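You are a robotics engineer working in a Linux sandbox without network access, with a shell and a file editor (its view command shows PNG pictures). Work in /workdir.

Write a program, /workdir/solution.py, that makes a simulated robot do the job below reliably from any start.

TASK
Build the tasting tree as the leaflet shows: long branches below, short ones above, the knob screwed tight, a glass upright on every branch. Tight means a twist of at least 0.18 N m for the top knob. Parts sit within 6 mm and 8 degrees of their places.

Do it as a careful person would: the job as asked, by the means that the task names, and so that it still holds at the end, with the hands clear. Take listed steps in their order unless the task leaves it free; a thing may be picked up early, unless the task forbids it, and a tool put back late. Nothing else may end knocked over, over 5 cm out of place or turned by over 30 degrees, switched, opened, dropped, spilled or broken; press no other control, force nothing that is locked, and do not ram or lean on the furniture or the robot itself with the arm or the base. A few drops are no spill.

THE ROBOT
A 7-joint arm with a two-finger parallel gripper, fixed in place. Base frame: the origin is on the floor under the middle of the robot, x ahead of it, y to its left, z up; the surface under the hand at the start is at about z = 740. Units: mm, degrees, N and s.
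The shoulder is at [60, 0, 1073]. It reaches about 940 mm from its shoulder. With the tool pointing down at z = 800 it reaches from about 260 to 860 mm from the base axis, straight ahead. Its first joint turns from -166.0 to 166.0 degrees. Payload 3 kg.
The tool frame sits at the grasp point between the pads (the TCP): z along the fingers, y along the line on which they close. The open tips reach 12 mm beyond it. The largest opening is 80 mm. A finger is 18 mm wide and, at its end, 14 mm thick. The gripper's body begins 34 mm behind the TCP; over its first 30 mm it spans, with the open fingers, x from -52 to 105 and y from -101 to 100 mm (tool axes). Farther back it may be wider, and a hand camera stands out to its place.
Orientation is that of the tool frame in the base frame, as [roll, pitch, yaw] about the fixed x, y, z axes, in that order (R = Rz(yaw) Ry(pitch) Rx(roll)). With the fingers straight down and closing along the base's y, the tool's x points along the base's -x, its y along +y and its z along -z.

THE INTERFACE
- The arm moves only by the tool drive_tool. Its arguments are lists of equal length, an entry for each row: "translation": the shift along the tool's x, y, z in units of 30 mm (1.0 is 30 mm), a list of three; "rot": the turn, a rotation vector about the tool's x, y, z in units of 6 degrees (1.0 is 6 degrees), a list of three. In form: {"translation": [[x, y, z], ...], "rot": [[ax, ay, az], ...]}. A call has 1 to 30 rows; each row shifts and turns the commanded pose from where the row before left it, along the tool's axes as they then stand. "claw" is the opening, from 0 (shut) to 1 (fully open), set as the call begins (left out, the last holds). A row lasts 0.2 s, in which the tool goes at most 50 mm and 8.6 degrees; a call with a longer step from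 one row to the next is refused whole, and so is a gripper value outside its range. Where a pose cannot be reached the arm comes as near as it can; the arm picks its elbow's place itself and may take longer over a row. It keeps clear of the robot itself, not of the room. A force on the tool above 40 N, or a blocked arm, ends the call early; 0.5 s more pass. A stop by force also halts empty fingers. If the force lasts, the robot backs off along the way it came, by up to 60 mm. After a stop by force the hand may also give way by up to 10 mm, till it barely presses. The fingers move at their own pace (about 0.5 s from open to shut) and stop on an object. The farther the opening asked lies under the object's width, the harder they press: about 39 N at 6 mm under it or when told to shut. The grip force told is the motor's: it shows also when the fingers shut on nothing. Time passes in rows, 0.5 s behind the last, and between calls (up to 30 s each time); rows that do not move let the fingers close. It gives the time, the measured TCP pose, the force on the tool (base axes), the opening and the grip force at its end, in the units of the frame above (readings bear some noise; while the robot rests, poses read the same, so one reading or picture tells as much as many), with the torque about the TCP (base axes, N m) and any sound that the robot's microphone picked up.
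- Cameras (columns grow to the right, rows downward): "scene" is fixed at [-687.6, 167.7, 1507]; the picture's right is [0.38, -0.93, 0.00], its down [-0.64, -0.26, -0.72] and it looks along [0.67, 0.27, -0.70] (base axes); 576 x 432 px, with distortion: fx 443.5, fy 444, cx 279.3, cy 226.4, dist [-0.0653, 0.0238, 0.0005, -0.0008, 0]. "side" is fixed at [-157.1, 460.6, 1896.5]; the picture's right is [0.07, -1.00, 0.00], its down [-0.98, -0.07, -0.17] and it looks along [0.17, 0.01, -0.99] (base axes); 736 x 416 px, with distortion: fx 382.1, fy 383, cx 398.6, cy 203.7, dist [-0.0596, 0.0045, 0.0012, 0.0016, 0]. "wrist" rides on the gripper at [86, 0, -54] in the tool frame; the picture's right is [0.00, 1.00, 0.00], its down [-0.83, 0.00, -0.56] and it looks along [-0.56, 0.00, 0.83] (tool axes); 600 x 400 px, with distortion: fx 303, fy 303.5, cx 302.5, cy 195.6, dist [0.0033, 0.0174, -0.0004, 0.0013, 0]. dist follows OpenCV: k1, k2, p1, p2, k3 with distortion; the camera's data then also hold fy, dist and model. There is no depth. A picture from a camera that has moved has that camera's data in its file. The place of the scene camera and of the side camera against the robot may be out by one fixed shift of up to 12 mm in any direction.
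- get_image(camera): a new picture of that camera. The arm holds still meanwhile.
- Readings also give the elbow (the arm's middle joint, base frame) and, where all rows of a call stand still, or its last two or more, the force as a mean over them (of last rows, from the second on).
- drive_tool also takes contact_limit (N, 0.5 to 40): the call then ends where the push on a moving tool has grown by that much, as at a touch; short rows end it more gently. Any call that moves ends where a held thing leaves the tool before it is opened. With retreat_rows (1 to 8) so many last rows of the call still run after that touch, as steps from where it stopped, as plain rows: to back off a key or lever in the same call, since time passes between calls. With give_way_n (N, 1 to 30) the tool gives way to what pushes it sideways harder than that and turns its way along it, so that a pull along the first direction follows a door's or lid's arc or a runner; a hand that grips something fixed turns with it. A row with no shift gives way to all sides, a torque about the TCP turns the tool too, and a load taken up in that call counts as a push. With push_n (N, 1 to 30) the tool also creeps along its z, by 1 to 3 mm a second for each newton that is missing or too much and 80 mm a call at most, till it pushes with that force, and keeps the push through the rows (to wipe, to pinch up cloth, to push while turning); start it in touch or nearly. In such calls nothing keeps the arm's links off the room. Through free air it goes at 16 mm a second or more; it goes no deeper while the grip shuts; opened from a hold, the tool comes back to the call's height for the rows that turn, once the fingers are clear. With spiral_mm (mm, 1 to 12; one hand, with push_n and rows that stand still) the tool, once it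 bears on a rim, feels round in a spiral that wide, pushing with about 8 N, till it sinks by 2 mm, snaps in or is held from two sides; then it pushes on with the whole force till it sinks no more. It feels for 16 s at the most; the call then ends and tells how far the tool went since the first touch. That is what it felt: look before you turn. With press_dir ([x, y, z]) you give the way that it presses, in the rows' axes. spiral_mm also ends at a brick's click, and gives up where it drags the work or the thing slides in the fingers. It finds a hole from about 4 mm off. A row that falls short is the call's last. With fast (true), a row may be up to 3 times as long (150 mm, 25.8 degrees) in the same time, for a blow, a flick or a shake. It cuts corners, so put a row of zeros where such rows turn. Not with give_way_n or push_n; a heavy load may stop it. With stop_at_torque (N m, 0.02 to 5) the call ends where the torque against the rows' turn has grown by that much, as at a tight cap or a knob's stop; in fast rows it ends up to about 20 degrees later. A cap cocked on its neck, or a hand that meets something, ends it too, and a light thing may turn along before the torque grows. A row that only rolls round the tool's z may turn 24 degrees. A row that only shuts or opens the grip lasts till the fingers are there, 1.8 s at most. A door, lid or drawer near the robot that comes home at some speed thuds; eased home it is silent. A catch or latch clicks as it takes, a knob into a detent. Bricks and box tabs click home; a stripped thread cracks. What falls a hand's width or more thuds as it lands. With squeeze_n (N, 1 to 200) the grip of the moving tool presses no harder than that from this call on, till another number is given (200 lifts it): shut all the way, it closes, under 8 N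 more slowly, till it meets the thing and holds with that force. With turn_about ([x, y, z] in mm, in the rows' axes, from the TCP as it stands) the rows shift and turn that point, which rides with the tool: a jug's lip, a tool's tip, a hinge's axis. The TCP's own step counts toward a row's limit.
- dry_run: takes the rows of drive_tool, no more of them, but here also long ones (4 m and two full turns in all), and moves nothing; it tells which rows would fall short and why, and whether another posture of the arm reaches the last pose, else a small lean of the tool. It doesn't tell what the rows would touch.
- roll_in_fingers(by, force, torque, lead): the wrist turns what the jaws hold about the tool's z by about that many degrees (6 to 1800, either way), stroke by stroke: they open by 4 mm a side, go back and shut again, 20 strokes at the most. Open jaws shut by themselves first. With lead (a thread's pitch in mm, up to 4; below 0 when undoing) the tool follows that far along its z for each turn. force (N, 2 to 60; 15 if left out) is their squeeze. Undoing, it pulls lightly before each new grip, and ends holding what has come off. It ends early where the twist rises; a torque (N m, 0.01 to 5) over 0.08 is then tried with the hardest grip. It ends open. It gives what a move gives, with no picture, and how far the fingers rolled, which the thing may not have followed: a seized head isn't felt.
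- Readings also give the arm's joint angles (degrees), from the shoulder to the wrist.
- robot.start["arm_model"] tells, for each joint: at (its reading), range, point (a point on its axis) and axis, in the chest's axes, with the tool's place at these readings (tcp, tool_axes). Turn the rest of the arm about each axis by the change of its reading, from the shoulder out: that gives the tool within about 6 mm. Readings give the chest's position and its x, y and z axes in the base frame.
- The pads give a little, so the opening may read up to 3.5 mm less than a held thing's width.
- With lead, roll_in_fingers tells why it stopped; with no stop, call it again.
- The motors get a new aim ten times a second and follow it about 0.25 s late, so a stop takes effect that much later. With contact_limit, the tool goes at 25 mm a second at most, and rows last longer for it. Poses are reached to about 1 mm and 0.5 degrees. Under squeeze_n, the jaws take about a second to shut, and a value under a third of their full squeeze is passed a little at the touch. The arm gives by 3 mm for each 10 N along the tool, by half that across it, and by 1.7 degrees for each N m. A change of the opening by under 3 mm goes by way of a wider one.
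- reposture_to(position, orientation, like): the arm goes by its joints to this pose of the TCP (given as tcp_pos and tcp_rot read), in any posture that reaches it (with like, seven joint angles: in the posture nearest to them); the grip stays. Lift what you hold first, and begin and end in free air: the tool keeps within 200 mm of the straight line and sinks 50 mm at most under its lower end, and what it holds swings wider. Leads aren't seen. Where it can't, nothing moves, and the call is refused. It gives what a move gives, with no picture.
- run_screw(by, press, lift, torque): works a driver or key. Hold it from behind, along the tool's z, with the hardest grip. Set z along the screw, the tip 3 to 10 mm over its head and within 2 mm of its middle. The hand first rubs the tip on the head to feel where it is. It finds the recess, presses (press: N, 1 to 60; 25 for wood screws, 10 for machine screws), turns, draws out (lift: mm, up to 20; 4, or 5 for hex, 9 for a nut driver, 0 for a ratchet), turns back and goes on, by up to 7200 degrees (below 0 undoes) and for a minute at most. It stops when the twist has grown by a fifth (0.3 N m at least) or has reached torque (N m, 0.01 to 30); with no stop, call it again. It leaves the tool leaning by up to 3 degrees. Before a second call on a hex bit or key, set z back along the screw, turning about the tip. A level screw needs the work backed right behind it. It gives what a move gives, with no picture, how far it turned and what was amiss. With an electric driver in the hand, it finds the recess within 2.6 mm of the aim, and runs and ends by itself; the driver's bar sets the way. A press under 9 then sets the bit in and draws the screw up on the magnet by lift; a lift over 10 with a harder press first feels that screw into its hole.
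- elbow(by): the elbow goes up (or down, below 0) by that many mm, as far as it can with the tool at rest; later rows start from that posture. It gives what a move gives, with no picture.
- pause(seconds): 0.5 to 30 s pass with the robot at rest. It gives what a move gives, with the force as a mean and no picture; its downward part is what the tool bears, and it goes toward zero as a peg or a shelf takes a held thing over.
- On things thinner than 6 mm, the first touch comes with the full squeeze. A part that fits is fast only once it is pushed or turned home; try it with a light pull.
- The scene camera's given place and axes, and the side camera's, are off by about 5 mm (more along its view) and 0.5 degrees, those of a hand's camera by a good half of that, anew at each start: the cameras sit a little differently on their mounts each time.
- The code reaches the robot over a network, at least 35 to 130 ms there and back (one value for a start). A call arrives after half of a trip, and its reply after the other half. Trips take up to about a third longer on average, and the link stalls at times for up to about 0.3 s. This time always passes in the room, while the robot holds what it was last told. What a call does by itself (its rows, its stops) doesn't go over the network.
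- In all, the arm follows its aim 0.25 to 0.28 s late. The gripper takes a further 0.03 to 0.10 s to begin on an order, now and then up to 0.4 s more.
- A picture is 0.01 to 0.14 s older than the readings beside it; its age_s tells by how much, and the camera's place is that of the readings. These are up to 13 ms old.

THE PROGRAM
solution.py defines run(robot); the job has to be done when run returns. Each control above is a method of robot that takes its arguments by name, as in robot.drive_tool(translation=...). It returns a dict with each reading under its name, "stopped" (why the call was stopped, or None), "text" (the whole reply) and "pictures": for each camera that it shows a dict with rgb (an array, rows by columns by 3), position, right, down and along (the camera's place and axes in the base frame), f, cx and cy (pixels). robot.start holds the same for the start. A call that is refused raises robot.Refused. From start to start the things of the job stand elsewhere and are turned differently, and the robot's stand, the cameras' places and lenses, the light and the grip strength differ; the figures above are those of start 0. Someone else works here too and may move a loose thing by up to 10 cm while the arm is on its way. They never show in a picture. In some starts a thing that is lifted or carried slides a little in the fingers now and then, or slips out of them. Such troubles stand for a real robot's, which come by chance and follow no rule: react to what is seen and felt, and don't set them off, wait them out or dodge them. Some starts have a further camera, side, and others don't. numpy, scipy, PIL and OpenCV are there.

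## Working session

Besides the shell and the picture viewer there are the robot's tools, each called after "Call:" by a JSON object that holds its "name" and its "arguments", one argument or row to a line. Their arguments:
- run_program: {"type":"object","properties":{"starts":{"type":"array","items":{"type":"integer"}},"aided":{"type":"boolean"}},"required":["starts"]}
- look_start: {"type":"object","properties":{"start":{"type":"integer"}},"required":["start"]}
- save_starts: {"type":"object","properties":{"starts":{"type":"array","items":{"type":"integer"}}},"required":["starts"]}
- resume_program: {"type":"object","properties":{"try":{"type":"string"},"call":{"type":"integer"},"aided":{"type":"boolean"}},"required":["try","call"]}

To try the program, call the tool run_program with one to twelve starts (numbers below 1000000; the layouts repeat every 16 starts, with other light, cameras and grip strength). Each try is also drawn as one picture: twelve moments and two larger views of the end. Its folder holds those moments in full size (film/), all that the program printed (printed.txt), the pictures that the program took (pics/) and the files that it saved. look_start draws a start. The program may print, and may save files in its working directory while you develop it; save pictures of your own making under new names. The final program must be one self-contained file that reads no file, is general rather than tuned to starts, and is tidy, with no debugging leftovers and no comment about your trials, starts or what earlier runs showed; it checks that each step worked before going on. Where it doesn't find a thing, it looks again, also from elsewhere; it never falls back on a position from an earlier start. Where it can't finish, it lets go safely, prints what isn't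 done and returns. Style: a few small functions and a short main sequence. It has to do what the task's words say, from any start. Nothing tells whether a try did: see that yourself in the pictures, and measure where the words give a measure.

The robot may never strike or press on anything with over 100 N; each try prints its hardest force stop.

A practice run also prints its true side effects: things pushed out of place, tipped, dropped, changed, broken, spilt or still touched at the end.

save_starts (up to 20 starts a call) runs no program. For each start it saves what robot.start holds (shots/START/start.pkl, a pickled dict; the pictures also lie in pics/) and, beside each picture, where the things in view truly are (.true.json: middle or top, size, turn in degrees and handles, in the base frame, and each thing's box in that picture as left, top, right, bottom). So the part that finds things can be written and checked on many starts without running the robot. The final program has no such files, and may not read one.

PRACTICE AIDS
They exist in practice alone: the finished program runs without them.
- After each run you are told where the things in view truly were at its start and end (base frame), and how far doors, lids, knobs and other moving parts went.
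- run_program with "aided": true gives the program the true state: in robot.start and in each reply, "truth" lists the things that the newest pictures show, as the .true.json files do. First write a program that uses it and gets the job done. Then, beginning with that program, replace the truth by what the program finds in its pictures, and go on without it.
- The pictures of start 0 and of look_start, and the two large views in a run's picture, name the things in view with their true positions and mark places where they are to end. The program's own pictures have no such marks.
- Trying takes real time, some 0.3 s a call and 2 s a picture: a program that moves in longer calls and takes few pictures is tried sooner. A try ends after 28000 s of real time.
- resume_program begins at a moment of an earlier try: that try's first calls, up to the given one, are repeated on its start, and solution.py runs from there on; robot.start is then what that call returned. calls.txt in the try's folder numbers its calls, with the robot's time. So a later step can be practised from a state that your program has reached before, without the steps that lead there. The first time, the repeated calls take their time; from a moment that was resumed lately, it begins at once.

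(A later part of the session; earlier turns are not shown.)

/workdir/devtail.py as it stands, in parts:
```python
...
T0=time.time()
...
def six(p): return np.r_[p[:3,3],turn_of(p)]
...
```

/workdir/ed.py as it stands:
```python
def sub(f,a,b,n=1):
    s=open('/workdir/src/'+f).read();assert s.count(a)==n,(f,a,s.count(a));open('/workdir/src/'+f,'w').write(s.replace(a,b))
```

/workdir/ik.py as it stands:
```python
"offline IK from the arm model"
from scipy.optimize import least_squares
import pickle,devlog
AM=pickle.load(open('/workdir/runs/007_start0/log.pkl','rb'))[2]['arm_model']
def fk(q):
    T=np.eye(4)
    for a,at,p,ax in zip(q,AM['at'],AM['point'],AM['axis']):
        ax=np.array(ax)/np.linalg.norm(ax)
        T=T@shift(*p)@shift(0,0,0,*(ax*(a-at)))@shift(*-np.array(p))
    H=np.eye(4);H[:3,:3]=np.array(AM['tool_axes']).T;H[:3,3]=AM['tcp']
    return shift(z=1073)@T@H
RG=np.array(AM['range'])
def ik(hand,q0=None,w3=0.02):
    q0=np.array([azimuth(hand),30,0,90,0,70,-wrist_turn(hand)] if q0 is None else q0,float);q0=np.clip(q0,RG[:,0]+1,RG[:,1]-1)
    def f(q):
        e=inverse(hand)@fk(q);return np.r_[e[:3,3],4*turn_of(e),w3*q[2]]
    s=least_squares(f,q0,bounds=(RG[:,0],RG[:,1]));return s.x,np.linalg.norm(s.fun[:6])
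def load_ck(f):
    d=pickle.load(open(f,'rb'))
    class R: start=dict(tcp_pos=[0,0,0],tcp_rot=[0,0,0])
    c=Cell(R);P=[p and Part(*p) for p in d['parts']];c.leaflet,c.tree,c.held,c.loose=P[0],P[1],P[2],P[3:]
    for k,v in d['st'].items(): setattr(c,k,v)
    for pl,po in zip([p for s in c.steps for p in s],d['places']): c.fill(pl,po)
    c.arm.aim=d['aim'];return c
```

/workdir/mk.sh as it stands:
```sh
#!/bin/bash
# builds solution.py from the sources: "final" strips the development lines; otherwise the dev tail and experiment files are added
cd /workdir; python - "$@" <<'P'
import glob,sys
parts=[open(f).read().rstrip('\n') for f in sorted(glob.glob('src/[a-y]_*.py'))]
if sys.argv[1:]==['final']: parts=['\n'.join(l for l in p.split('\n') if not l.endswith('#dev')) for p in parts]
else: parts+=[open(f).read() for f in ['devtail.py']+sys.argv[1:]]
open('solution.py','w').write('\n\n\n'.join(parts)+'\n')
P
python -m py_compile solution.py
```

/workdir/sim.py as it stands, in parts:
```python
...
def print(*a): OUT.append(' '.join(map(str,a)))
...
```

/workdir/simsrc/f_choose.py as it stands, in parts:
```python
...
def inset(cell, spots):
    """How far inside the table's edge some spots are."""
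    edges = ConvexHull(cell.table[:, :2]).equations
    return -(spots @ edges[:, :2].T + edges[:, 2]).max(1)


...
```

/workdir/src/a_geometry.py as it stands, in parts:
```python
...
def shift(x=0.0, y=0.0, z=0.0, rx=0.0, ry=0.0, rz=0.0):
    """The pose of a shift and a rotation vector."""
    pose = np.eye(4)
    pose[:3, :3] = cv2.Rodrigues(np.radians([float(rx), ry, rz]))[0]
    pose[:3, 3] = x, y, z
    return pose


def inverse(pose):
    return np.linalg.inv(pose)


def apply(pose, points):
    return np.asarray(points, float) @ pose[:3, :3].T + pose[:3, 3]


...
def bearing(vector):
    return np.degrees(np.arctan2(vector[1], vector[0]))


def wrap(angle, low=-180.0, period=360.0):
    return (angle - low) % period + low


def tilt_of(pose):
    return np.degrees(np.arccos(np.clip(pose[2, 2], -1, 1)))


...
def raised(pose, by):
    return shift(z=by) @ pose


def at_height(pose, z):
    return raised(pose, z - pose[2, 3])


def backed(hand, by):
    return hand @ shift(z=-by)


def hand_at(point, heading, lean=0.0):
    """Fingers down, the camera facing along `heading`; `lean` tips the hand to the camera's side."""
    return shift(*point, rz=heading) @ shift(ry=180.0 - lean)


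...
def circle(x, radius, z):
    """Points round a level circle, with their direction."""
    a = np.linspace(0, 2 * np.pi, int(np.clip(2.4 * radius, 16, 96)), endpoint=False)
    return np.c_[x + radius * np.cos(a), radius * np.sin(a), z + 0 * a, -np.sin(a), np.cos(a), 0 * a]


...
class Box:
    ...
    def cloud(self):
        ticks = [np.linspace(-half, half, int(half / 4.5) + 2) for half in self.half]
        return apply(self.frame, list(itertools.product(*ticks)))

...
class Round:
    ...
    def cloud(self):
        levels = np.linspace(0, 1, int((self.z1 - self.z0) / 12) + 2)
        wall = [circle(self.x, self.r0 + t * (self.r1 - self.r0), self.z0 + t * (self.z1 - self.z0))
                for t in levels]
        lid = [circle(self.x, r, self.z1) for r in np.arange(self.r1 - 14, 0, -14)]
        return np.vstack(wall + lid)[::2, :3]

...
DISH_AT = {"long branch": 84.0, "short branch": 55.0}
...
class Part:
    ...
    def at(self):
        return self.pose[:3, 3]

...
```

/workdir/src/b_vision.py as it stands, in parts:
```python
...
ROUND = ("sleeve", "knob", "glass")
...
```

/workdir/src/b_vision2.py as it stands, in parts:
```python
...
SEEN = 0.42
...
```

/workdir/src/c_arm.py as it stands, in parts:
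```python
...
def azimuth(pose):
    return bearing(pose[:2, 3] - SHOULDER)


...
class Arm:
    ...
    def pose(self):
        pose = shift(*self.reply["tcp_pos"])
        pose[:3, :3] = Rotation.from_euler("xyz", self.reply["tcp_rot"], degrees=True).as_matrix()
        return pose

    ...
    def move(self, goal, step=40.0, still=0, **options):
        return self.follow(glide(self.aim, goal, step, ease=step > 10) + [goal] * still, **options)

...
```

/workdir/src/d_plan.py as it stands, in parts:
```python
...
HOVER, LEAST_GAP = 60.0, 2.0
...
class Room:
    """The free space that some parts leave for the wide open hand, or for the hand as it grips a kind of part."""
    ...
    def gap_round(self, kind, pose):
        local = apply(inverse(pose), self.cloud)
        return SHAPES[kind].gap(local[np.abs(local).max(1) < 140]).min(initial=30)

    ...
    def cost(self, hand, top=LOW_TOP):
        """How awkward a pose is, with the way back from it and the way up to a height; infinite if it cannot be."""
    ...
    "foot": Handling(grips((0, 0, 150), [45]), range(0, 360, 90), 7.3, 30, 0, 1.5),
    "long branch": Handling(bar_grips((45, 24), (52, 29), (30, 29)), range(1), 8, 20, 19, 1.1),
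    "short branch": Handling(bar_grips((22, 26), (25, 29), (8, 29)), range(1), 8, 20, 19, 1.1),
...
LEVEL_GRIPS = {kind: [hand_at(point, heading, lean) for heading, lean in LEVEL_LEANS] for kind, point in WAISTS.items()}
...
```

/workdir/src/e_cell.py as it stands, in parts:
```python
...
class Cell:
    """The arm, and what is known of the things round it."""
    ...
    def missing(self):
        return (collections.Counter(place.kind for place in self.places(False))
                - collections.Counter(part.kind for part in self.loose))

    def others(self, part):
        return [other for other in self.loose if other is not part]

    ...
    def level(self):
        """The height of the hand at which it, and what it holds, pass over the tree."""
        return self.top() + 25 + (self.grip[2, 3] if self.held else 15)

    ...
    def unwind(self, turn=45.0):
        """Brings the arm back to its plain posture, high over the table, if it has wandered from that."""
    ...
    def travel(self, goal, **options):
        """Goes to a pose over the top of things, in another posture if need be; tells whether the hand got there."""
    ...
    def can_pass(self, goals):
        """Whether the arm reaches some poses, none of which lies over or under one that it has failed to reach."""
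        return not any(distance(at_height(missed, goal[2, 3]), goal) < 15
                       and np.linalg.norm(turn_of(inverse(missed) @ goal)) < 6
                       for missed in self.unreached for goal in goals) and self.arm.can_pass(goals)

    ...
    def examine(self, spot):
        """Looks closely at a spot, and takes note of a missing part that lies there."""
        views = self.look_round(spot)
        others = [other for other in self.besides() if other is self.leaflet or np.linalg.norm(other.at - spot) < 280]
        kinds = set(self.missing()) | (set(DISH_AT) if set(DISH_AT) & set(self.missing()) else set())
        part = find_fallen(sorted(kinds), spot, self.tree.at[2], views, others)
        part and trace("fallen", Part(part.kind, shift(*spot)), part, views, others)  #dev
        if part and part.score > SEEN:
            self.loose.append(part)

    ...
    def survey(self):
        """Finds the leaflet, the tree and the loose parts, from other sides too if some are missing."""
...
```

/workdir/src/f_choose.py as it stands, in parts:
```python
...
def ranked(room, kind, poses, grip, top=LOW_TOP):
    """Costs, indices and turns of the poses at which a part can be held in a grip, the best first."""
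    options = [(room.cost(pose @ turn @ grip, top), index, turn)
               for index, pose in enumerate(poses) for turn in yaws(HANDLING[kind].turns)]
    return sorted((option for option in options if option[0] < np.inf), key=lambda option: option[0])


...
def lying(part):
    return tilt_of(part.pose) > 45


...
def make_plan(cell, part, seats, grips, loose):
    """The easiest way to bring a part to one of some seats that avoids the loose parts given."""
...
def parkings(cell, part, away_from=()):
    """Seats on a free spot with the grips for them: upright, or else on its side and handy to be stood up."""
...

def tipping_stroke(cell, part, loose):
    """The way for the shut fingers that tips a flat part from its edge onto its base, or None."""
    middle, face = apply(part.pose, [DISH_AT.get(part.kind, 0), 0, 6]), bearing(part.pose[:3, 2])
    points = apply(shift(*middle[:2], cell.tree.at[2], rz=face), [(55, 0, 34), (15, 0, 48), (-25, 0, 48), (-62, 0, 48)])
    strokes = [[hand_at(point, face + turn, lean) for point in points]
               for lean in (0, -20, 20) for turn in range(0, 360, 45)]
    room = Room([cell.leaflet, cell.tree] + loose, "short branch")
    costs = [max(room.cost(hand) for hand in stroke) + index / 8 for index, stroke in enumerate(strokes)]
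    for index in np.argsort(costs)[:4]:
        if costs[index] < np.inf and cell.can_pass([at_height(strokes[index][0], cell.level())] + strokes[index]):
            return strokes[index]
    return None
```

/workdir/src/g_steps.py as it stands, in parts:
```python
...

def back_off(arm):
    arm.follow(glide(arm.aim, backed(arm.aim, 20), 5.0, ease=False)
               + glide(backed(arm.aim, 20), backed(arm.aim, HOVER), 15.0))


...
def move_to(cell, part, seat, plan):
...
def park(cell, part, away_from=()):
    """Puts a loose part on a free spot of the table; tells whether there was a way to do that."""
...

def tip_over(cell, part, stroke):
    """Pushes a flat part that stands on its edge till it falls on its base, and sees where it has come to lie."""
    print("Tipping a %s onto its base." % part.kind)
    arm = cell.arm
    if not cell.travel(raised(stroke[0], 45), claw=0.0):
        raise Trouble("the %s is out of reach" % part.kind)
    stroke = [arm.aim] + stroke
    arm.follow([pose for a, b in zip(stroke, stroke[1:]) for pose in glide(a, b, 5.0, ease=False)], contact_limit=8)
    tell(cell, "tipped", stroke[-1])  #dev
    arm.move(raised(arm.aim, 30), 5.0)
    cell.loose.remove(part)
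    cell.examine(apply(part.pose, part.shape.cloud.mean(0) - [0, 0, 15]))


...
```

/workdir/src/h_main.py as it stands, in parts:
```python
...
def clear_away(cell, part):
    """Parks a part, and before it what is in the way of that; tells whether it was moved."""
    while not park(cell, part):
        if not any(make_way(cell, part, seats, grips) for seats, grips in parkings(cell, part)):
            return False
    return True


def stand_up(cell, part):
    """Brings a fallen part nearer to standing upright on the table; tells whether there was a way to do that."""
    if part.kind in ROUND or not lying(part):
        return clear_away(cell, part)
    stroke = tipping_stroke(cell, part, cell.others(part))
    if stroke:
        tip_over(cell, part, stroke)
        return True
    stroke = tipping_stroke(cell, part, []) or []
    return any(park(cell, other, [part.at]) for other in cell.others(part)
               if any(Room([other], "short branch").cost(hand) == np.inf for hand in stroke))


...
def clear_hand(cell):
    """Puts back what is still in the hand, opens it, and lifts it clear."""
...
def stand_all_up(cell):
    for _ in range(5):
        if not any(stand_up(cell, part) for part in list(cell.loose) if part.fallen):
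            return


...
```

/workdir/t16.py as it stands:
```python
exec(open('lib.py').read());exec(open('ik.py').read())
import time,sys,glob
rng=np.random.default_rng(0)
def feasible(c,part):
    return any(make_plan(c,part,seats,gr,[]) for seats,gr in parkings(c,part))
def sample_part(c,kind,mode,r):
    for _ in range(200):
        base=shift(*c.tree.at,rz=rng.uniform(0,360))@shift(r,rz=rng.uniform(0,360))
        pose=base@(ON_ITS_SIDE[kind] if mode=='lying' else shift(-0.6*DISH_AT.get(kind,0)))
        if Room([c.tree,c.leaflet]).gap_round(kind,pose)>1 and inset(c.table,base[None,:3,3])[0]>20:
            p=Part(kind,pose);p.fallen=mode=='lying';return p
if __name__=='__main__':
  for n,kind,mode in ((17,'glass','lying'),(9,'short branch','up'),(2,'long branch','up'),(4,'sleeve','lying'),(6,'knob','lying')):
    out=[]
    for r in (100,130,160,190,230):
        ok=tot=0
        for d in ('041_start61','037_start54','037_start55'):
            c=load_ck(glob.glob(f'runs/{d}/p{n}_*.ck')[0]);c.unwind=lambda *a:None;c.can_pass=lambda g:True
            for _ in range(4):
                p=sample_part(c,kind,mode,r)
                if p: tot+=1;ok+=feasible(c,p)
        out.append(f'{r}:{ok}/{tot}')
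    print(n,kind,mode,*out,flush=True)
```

```bash
cd /workdir; python - <<'P'
from ed import sub
s=open('src/f_choose.py').read()
s=s[:s.index('def tipping_stroke')]+'''def tipping_line(cell, part):
    """Points for the fingertips that tip a flat part from its edge onto its base, and where it will then lie."""
    middle = apply(part.pose, [DISH_AT.get(part.kind, 0), 0, 6])
    frame = shift(*middle[:2], cell.tree.at[2], rz=bearing(part.pose[:3, 2]))
    return apply(frame, [(55, 0, 34), (15, 0, 48), (-25, 0, 48), (-62, 0, 48)]), part.cloud.mean(0) - 15 * frame[:3, 0]


def sliding_lines(cell, part, loose):
    """Points for the fingertips that slide a lying round part lengthwise till it can be gripped, and that spot."""
    room, middle = Room([cell.leaflet, cell.tree] + loose, part.kind), part.cloud.mean(0)
    for length, turn in itertools.product((50, 90, 130), (0, 180)):
        frame = shift(*middle, rz=bearing(part.pose[:3, 2]) + turn)
        poses = [shift(*frame[:3, 0] * length * share) @ part.pose for share in (0.25, 0.5, 0.8, 1)]
        spot, tail = apply(frame, [length, 0, 0]), apply(inverse(frame), part.cloud)[:, 0].min()
        if (inset(cell.table, spot[None])[0] > 50 and all(room.gap_round(part.kind, pose) > -1 for pose in poses)
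                and any(ranked(room, part.kind, [poses[2]], grip) for grip in LEVEL_GRIPS[part.kind])):
            yield apply(frame, [(x, 0, 6) for x in np.linspace(tail - 35, tail - 15 + length, 5)]), spot


def pushing_stroke(cell, part, loose):
    """The way for the shut fingers that pushes a lying part, clear of the loose parts given, and the part's spot."""
    room = Room([cell.leaflet, cell.tree] + loose, "short branch")
    for points, spot in sliding_lines(cell, part, loose) if part.kind in ROUND else [tipping_line(cell, part)]:
        strokes = [[hand_at(point, bearing(points[0] - points[-1]) + turn, lean) for point in points]
                   for lean in (0, -20, 20, -40) for turn in range(0, 360, 45)]
        costs = [max(room.cost(hand) for hand in stroke) + index / 8 for index, stroke in enumerate(strokes)]
        for index in np.argsort(costs)[:4]:
            if costs[index] < np.inf and cell.can_pass([at_height(strokes[index][0], cell.level())] + strokes[index]):
                return strokes[index], spot
    return [], None
'''
open('src/f_choose.py','w').write(s)
sub('g_steps.py','''def tip_over(cell, part, stroke):
    """Pushes a flat part that stands on its edge till it falls on its base, and sees where it has come to lie."""
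    print("Tipping a %s onto its base." % part.kind)
    arm = cell.arm
    if not cell.travel(raised(stroke[0], 45), claw=0.0):''','''def push(cell, part, stroke, spot):
    """Pushes a lying part that cannot be gripped as it is towards a spot, and sees how it has come to lie."""
    print("Pushing a lying %s." % part.kind)
    arm = cell.arm
    if not cell.travel(backed(stroke[0], HOVER), claw=0.0):''')
sub('g_steps.py','''    arm.move(raised(arm.aim, 30), 5.0)
    cell.loose.remove(part)
    cell.examine(apply(part.pose, part.shape.cloud.mean(0) - [0, 0, 15]))
''','''    back_off(arm)
    cell.loose.remove(part)
    cell.examine(spot)
''')
sub('h_main.py','''    if part.kind in ROUND or not lying(part):
        return clear_away(cell, part)
    stroke = tipping_stroke(cell, part, cell.others(part))
    if stroke:
        tip_over(cell, part, stroke)
        return True
    stroke = tipping_stroke(cell, part, []) or []
''','''    if not lying(part):
        return clear_away(cell, part)
    if part.kind in ROUND and clear_away(cell, part):
        return True
    stroke, spot = pushing_stroke(cell, part, cell.others(part))
    if stroke:
        push(cell, part, stroke, spot)
        return True
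    stroke, _ = pushing_stroke(cell, part, [])
''')
sub('e_cell.py','if part and part.score > SEEN:','if part and part.score > (SEEN if part.kind == "knob" else 0.52):')
P
cat > t17.py <<'P'
exec(open('t16.py').read().split("if __name__")[0])
for n,kind,mode in ((17,'glass','lying'),(4,'sleeve','lying'),(6,'knob','lying')):
    out=[]
    for r in (100,130,160,190,330):
        ok=tot=pu=0;t0=time.time()
        for d in ('041_start61','037_start54','037_start55'):
            c=load_ck(glob.glob(f'runs/{d}/p{n}_*.ck')[0]);c.unwind=lambda *a:None;c.can_pass=lambda g:True
            for _ in range(4):
                p=sample_part(c,kind,mode,r)
                if p:
                    tot+=1;f=feasible(c,p);ok+=f
                    if not f: pu+=bool(pushing_stroke(c,p,[])[0])
        out.append(f'{r}:{ok}+{pu}/{tot} ({time.time()-t0:.0f}s)')
    print(n,kind,mode,*out,flush=True)
c=load_ck('runs/041_start49/p4_280.ck');c.unwind=lambda *a:None;c.can_pass=lambda g:True
p=[p for p in c.loose if p.kind=='sleeve'][0];print(feasible(c,p),bool(pushing_stroke(c,p,[])[0]),bool(pushing_stroke(c,p,c.others(p))[0]),wrap(bearing(p.pose[:3,2])-bearing(p.cloud.mean(0)-c.tree.at)))
P
time python t17.py
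```

```text
17 glass lying 100:0+0/0 (2s) 130:3+0/12 (6s) 160:6+0/12 (7s) 190:11+1/12 (5s) 330:7+0/12 (5s)
4 sleeve lying 100:0+0/12 (7s) 130:5+1/12 (5s) 160:11+0/12 (3s) 190:11+0/12 (4s) 330:6+0/12 (4s)
6 knob lying 100:0+0/12 (4s) 130:4+0/12 (4s) 160:7+3/12 (2s) 190:9+1/12 (3s) 330:6+0/12 (3s)
False True True 104.82067584526197
real	1m3.619s
user	1m3.204s
sys	0m0.321s
```

```bash
cd /workdir; cat > t18.py <<'P'
exec(open('t16.py').read().split("if __name__")[0])
import matplotlib; matplotlib.use('Agg'); import matplotlib.pyplot as plt
P
python -c "import matplotlib" 2>&1; cat > t18.py <<'P'
exec(open('t16.py').read().split("if __name__")[0])
ims=[]
for n,kind,mode in ((17,'glass','lying'),(4,'sleeve','lying'),(6,'knob','lying')):
    for r in (130,160):
        for d in ('041_start61','037_start54','037_start55'):
            c=load_ck(glob.glob(f'runs/{d}/p{n}_*.ck')[0]);c.unwind=lambda *a:None;c.can_pass=lambda g:True
            for _ in range(3):
                p=sample_part(c,kind,mode,r)
                if p and not feasible(c,p):
                    lines=list(sliding_lines(c,p,[]));ok=bool(pushing_stroke(c,p,[])[0])
                    im=np.full((260,260,3),255,np.uint8)
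                    for q,col in ((c.leaflet,(200,200,200)),(c.tree,(0,120,200)),(p,(255,0,0))):
                        for x,y,z in q.cloud: cv2.circle(im,(int(130+(x-c.tree.at[0])/2),int(130-(y-c.tree.at[1])/2)),0,col,-1)
                    cv2.putText(im,f'{len(lines)} {ok} {wrap(bearing(p.pose[:3,2])-bearing(p.cloud.mean(0)-c.tree.at)):.0f}',(2,14),0,.5,(0,0,0));ims.append(im)
ims=ims[:24];ims+=[ims[0]*0]*(-len(ims)%6)
cv2.imwrite('v/a.png',np.vstack([np.hstack(ims[i:i+6]) for i in range(0,len(ims),6)]))
P
time python t18.py
```

```text
Traceback (most recent call last):
  File "<string>", line 1, in <module>
    import matplotlib
ModuleNotFoundError: No module named 'matplotlib'
real	0m25.404s
user	0m25.250s
sys	0m0.336s
```

View /workdir/v/a.png

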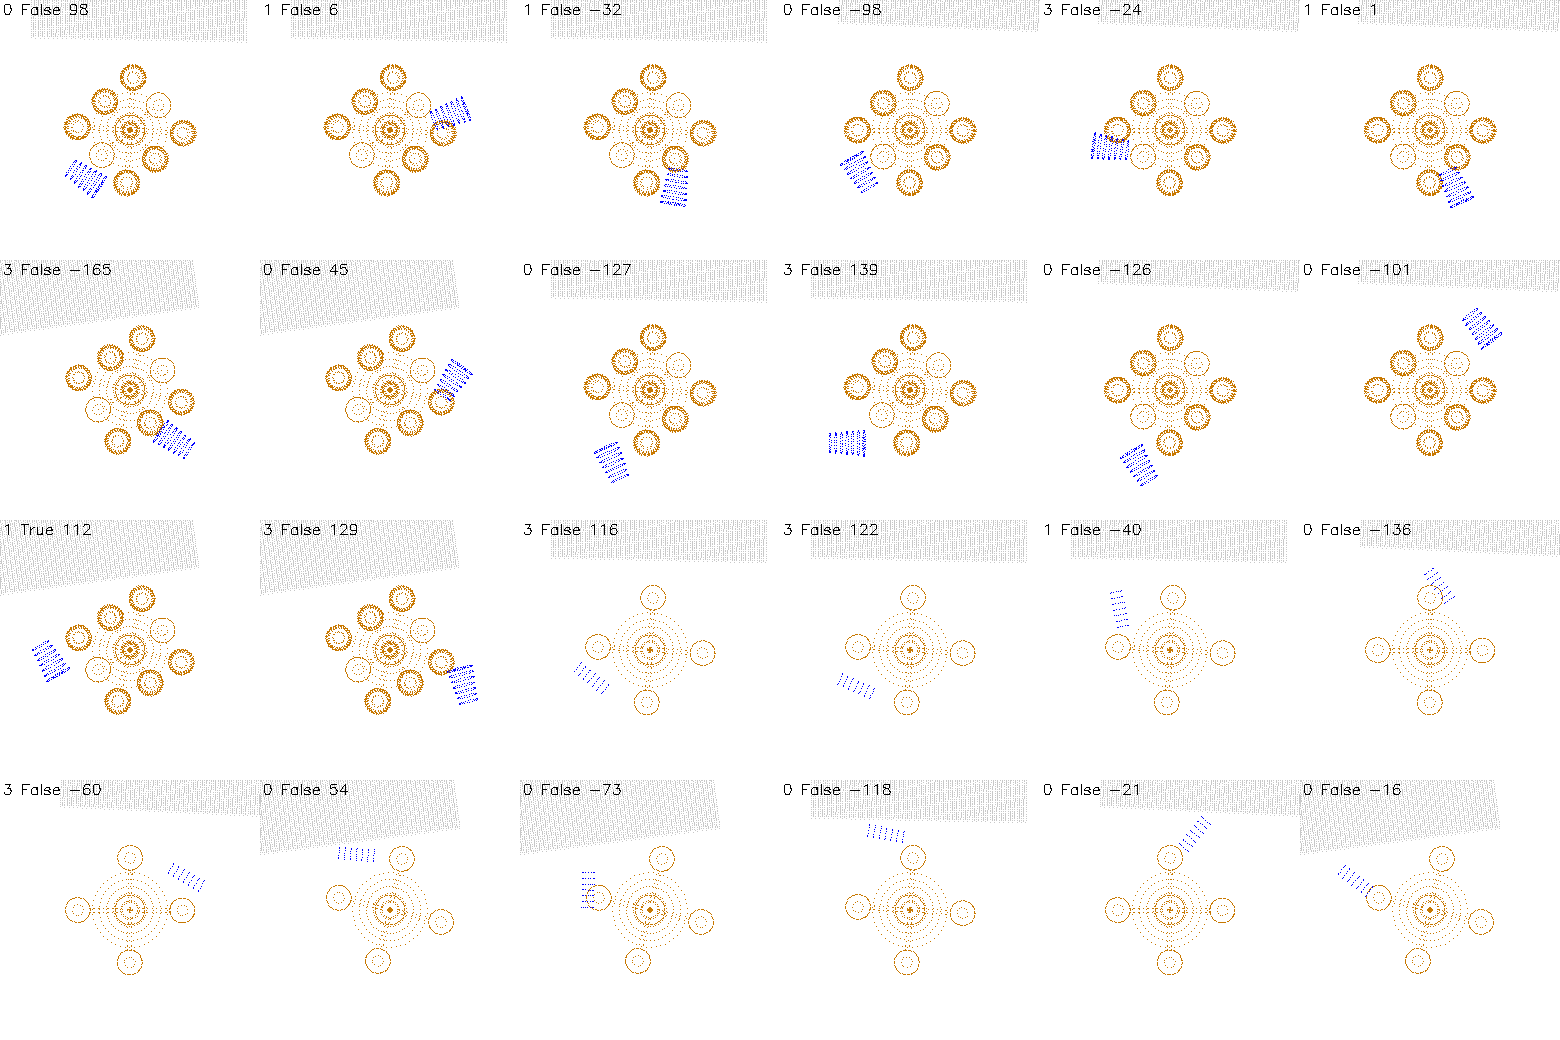

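```bash
cd /workdir; python - <<'P'
s=open('src/f_choose.py').read()
a,b=s.index('def sliding_lines'),s.index('def pushing_stroke')
s=s[:a]+'''def sliding_lines(cell, part, loose):
    """Points for the fingertips that slide or roll a lying round part to where it can be gripped, and that spot."""
    room, middle = Room([cell.leaflet, cell.tree] + loose, part.kind), part.cloud.mean(0)
    for length, turn in itertools.product((50, 100), range(0, 360, 30)):
        frame = shift(*middle, rz=bearing(part.pose[:3, 2]) + turn)
        poses = [shift(*frame[:3, 0] * length * share) @ part.pose for share in (0.25, 0.5, 0.75, 1)]
        spot, cloud = apply(frame, [length, 0, 0]), apply(inverse(frame), part.cloud)
        if (inset(cell.table, spot[None])[0] > 80 and all(room.gap_round(part.kind, pose) > -3 for pose in poses)
                and any(ranked(room, part.kind, poses[-1:], grip) for grip in LEVEL_GRIPS[part.kind])):
            for side in (0, cloud[:, 1].min() + 8, cloud[:, 1].max() - 8):
                tail = cloud[np.abs(cloud[:, 1] - side) < 25, 0].min()
                yield apply(frame, [(x, side, 6) for x in np.linspace(tail - 28, tail - 12 + length, 4)]), spot


'''+s[b:]
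open('src/f_choose.py','w').write(s)
P
sed -i 's/(100,130,160,190,330)/(130,160,330)/' t17.py; time python t17.py
```

```text
17 glass lying 130:1+1/12 (40s) 160:2+7/12 (18s) 330:7+0/12 (7s)
4 sleeve lying 130:7+4/12 (14s) 160:11+0/12 (4s) 330:8+1/12 (5s)
6 knob lying 130:2+8/12 (14s) 160:6+3/12 (8s) 330:8+0/12 (6s)
False True True 104.82067584526197
real	1m57.784s
user	1m55.693s
sys	0m1.799s
```

```bash
cd /workdir; python - <<'P'
from ed import sub
sub('d_plan.py','range(1), 8, 20, 19, 1.1),','range(1), 6, 20, 19, 1.1),',2)
P
cat > x_push.py <<'P'
import random
def state(cell): print('STATE',[(p.kind,round(tilt_of(p.pose)),p.cloud.mean(0)) for p in cell.loose if p.fallen],dict(cell.missing()),'real',round(time.time()-T0))
_sl=sliding_lines
def sliding_lines(cell,part,loose):
    L=list(_sl(cell,part,loose));random.shuffle(L);return L
def case(cell,kind):
    if kind in DISH_AT:
        for part in [p for p in cell.loose if p.kind==kind]:
            seats,gr=parkings(cell,part)[1];gr=list(gr);random.shuffle(gr)
            plan=make_plan(cell,part,seats,gr[:12],cell.others(part))
            if plan: print('grip',six(plan.grip));move_to(cell,part,seats[plan.index]@plan.turn,plan);return
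        return
    for part in [p for p in cell.loose if p.kind==kind]:
        if park(cell,part): break
    else: print('no part');return
    fr=shift(*part.at,rz=random.uniform(0,360));h=part.shape.cloud[:,2].max()+(0 if kind=='knob' else 2)
    pts=apply(fr,[(-55,0,h),(0,0,h),(35,0,h)]);st=[hand_at(p,azimuth(part.pose)+45) for p in pts]
    push(cell,part,st,apply(fr,[h*.8,0,15]));state(cell)
    for _ in range(2):
        for p in [p for p in cell.loose if p.fallen and p.kind==kind]:
            st,spot=pushing_stroke(cell,p,cell.others(p))
            if st:
                print('push rel',round(wrap(bearing(st[-1][:3,3]-st[0][:3,3])-bearing(p.pose[:3,2]))),'to',spot);push(cell,p,st,spot);state(cell)
    if cell.missing(): cell.survey();state(cell)
    stand_all_up(cell);state(cell)
def run(robot):
    robot=devlog.Rec(robot);cell=Cell(robot);random.seed(robot.start['pictures']['wrist']['f'])
    try: cell.survey()
    except Trouble: cell.survey()
    ks=['glass','sleeve','knob'];random.shuffle(ks)
    for kind in ['short branch','long branch']+ks:
        if time.time()-T0>900: break
        print('CASE',kind)
        try: case(cell,kind)
        except (Trouble,robot.Refused) as t:
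            print('Setback',t);clear_hand(cell);cell.unwind()
            try: cell.survey()
            except Trouble: pass
    print('\n'*3000)
P
./mk.sh x_push.py
```

```text
(no output)
```

Call:
{"name": "run_program", "arguments": {
  "starts": [2,7,9,11]
}}

```text
start 2: the program ran to its end; ended at 583 s after 248 calls; force stops 0; side effects: none; picture: runs/042_start2/film.png
truly, at the start (base frame, mm): tree foot middle [479.0, 417.0, 827.0], turned -136.0 degrees; trunk sleeve middle [319.0, 453.0, 775.0], turned 158.0 degrees; upper hub middle [352.0, 356.0, 752.0], turned 38.0 degrees; long branch middle [74.0, 587.0, 755.0], turned 11.0 degrees; tasting glass middle [501.0, 184.0, 774.0], turned 151.0 degrees; long branch middle [165.0, 651.0, 755.0], turned 129.0 degrees; tasting glass middle [562.0, 104.0, 774.0], turned 148.0 degrees; long branch middle [243.0, 691.0, 755.0], turned 131.0 degrees; tasting glass middle [815.0, 50.0, 774.0], turned -164.0 degrees; long branch middle [394.0, 789.0, 755.0], turned 104.0 degrees; tasting glass middle [552.0, 261.0, 774.0], turned -105.0 degrees; short branch middle [463.0, 637.0, 755.0], turned 79.0 degrees; tasting glass middle [721.0, 256.0, 774.0], turned 140.0 degrees; short branch middle [217.0, 481.0, 755.0], turned 118.0 degrees; tasting glass middle [684.0, 36.0, 774.0], turned -157.0 degrees; short branch middle [287.0, 546.0, 755.0], turned -50.0 degrees
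truly, at the end (base frame, mm): tree foot middle [479.0, 417.0, 827.0], turned -136.0 degrees; trunk sleeve middle [660.0, 40.0, 775.0], turned -4.0 degrees; upper hub middle [352.0, 356.0, 752.0], turned 38.0 degrees; long branch middle [74.0, 587.0, 755.0], turned 11.0 degrees; tasting glass middle [501.0, 184.0, 774.0], turned 151.0 degrees; long branch middle [165.0, 651.0, 755.0], turned 129.0 degrees; tasting glass middle [791.0, -10.0, 774.0], turned 114.0 degrees; long branch middle [280.0, 702.0, 755.0], turned 75.0 degrees; tasting glass middle [815.0, 50.0, 774.0], turned -164.0 degrees; long branch middle [394.0, 789.0, 755.0], turned 104.0 degrees; tasting glass middle [552.0, 261.0, 774.0], turned -105.0 degrees; short branch middle [463.0, 637.0, 755.0], turned 79.0 degrees; tasting glass middle [721.0, 256.0, 774.0], turned 140.0 degrees; short branch middle [217.0, 481.0, 755.0], turned 118.0 degrees; tasting glass middle [639.0, 199.0, 774.0], turned -153.0 degrees; short branch middle [287.0, 546.0, 755.0], turned -50.0 degrees

start 7: the program ran to its end; ended at 504 s after 194 calls; force stops 0; side effects: none; picture: runs/042_start7/film.png
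truly, at the start (base frame, mm): tree foot middle [256.0, 616.0, 827.0], turned -103.0 degrees; trunk sleeve middle [87.0, 495.0, 775.0], turned 23.0 degrees; upper hub middle [111.0, 420.0, 752.0], turned 103.0 degrees; long branch middle [-127.0, 416.0, 755.0], turned -73.0 degrees; tasting glass middle [374.0, 460.0, 774.0], turned -171.0 degrees; long branch middle [-120.0, 550.0, 755.0], turned -9.0 degrees; tasting glass middle [394.0, 568.0, 774.0], turned -13.0 degrees; long branch middle [-233.0, 725.0, 755.0], turned -174.0 degrees; tasting glass middle [628.0, 521.0, 774.0], turned 30.0 degrees; long branch middle [-196.0, 631.0, 755.0], turned -171.0 degrees; tasting glass middle [514.0, 727.0, 774.0], turned 98.0 degrees; short branch middle [6.0, 361.0, 755.0], turned 37.0 degrees; tasting glass middle [479.0, 367.0, 774.0], turned -124.0 degrees; short branch middle [-9.0, 452.0, 755.0], turned 177.0 degrees; tasting glass middle [510.0, 540.0, 774.0], turned -154.0 degrees; short branch middle [80.0, 605.0, 755.0], turned -112.0 degrees
truly, at the end (base frame, mm): tree foot middle [256.0, 616.0, 827.0], turned -103.0 degrees; upper hub middle [113.0, 413.0, 752.0], turned 104.0 degrees; long branch middle [-127.0, 416.0, 755.0], turned -73.0 degrees; tasting glass middle [374.0, 460.0, 774.0], turned -171.0 degrees; long branch middle [-120.0, 550.0, 755.0], turned -9.0 degrees; tasting glass middle [394.0, 568.0, 774.0], turned -13.0 degrees; long branch middle [580.0, 417.0, 755.0], turned -77.0 degrees; tasting glass middle [628.0, 521.0, 774.0], turned 30.0 degrees; long branch middle [-196.0, 631.0, 755.0], turned -171.0 degrees; tasting glass middle [514.0, 727.0, 774.0], turned 98.0 degrees; short branch middle [6.0, 361.0, 755.0], turned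 37.0 degrees; tasting glass middle [479.0, 367.0, 774.0], turned -124.0 degrees; short branch middle [-9.0, 452.0, 755.0], turned 177.0 degrees; tasting glass middle [510.0, 540.0, 774.0], turned -154.0 degrees; short branch middle [80.0, 605.0, 755.0], turned -112.0 degrees; tasting glass middle [503.0, 625.0, 774.0], turned -17.0 degrees

start 9: the program ran to its end; ended at 543 s after 204 calls; force stops 0; side effects: none; picture: runs/042_start9/film.png
truly, at the start (base frame, mm): tree foot middle [241.0, 567.0, 827.0], turned 72.0 degrees; trunk sleeve middle [83.0, 346.0, 775.0], turned -79.0 degrees; upper hub middle [62.0, 615.0, 752.0], turned 78.0 degrees; long branch middle [-230.0, 314.0, 755.0], turned 26.0 degrees; tasting glass middle [442.0, 371.0, 774.0], turned 0.0 degrees; long branch middle [-118.0, 401.0, 755.0], turned 84.0 degrees; tasting glass middle [376.0, 290.0, 774.0], turned 138.0 degrees; long branch middle [-247.0, 471.0, 755.0], turned 29.0 degrees; tasting glass middle [518.0, 379.0, 774.0], turned -10.0 degrees; long branch middle [-199.0, 594.0, 755.0], turned -82.0 degrees; tasting glass middle [615.0, 589.0, 774.0], turned 105.0 degrees; short branch middle [238.0, 360.0, 755.0], turned -49.0 degrees; tasting glass middle [484.0, 632.0, 774.0], turned -8.0 degrees; short branch middle [-15.0, 332.0, 755.0], turned 115.0 degrees; tasting glass middle [421.0, 489.0, 774.0], turned -66.0 degrees; short branch middle [-71.0, 712.0, 755.0], turned 8.0 degrees
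truly, at the end (base frame, mm): tree foot middle [241.0, 567.0, 827.0], turned 72.0 degrees; trunk sleeve middle [-100.0, 580.0, 775.0], turned -112.0 degrees; upper hub middle [62.0, 615.0, 752.0], turned 78.0 degrees; long branch middle [-230.0, 314.0, 755.0], turned 26.0 degrees; tasting glass middle [442.0, 371.0, 774.0], turned 0.0 degrees; long branch middle [-118.0, 401.0, 755.0], turned 84.0 degrees; tasting glass middle [376.0, 290.0, 774.0], turned 138.0 degrees; long branch middle [-247.0, 471.0, 755.0], turned 29.0 degrees; tasting glass middle [518.0, 379.0, 774.0], turned -10.0 degrees; long branch middle [-258.0, 653.0, 755.0], turned -138.0 degrees; tasting glass middle [615.0, 589.0, 774.0], turned 105.0 degrees; short branch middle [244.0, 365.0, 755.0], turned -43.0 degrees; tasting glass middle [484.0, 632.0, 774.0], turned -8.0 degrees; short branch middle [-15.0, 332.0, 755.0], turned 115.0 degrees; tasting glass middle [573.0, 468.0, 774.0], turned -98.0 degrees; short branch middle [-71.0, 712.0, 755.0], turned 8.0 degrees

start 11: the program ran to its end; ended at 559 s after 227 calls; force stops 0; side effects: none; picture: runs/042_start11/film.png
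truly, at the start (base frame, mm): tree foot middle [481.0, 320.0, 827.0], turned -45.0 degrees; trunk sleeve middle [595.0, 191.0, 775.0], turned 175.0 degrees; upper hub middle [408.0, 187.0, 752.0], turned -29.0 degrees; long branch middle [60.0, 506.0, 755.0], turned -38.0 degrees; tasting glass middle [330.0, 233.0, 774.0], turned -176.0 degrees; long branch middle [129.0, 566.0, 755.0], turned 115.0 degrees; tasting glass middle [734.0, 133.0, 774.0], turned -64.0 degrees; long branch middle [272.0, 579.0, 755.0], turned 140.0 degrees; tasting glass middle [858.0, -110.0, 774.0], turned 159.0 degrees; long branch middle [312.0, 716.0, 755.0], turned -140.0 degrees; tasting glass middle [875.0, 96.0, 774.0], turned -159.0 degrees; short branch middle [271.0, 310.0, 755.0], turned 130.0 degrees; tasting glass middle [562.0, 7.0, 774.0], turned -70.0 degrees; short branch middle [299.0, 447.0, 755.0], turned 134.0 degrees; tasting glass middle [771.0, -78.0, 774.0], turned -130.0 degrees; short branch middle [395.0, 459.0, 755.0], turned 147.0 degrees
truly, at the end (base frame, mm): tree foot middle [481.0, 320.0, 827.0], turned -45.0 degrees; trunk sleeve middle [179.0, 439.0, 775.0], turned 143.0 degrees; upper hub middle [408.0, 187.0, 752.0], turned -29.0 degrees; long branch middle [60.0, 506.0, 755.0], turned -38.0 degrees; tasting glass middle [330.0, 233.0, 774.0], turned -176.0 degrees; long branch middle [100.0, 681.0, 755.0], turned 86.0 degrees; tasting glass middle [734.0, 133.0, 774.0], turned -64.0 degrees; long branch middle [272.0, 579.0, 755.0], turned 140.0 degrees; tasting glass middle [858.0, -110.0, 774.0], turned 159.0 degrees; long branch middle [312.0, 716.0, 755.0], turned -140.0 degrees; tasting glass middle [639.0, -9.0, 774.0], turned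 -98.0 degrees; short branch middle [271.0, 310.0, 755.0], turned 130.0 degrees; tasting glass middle [719.0, 219.0, 774.0], turned -51.0 degrees; short branch middle [299.0, 447.0, 755.0], turned 134.0 degrees; tasting glass middle [771.0, -78.0, 774.0], turned -130.0 degrees; short branch middle [395.0, 459.0, 755.0], turned 147.0 degrees
```

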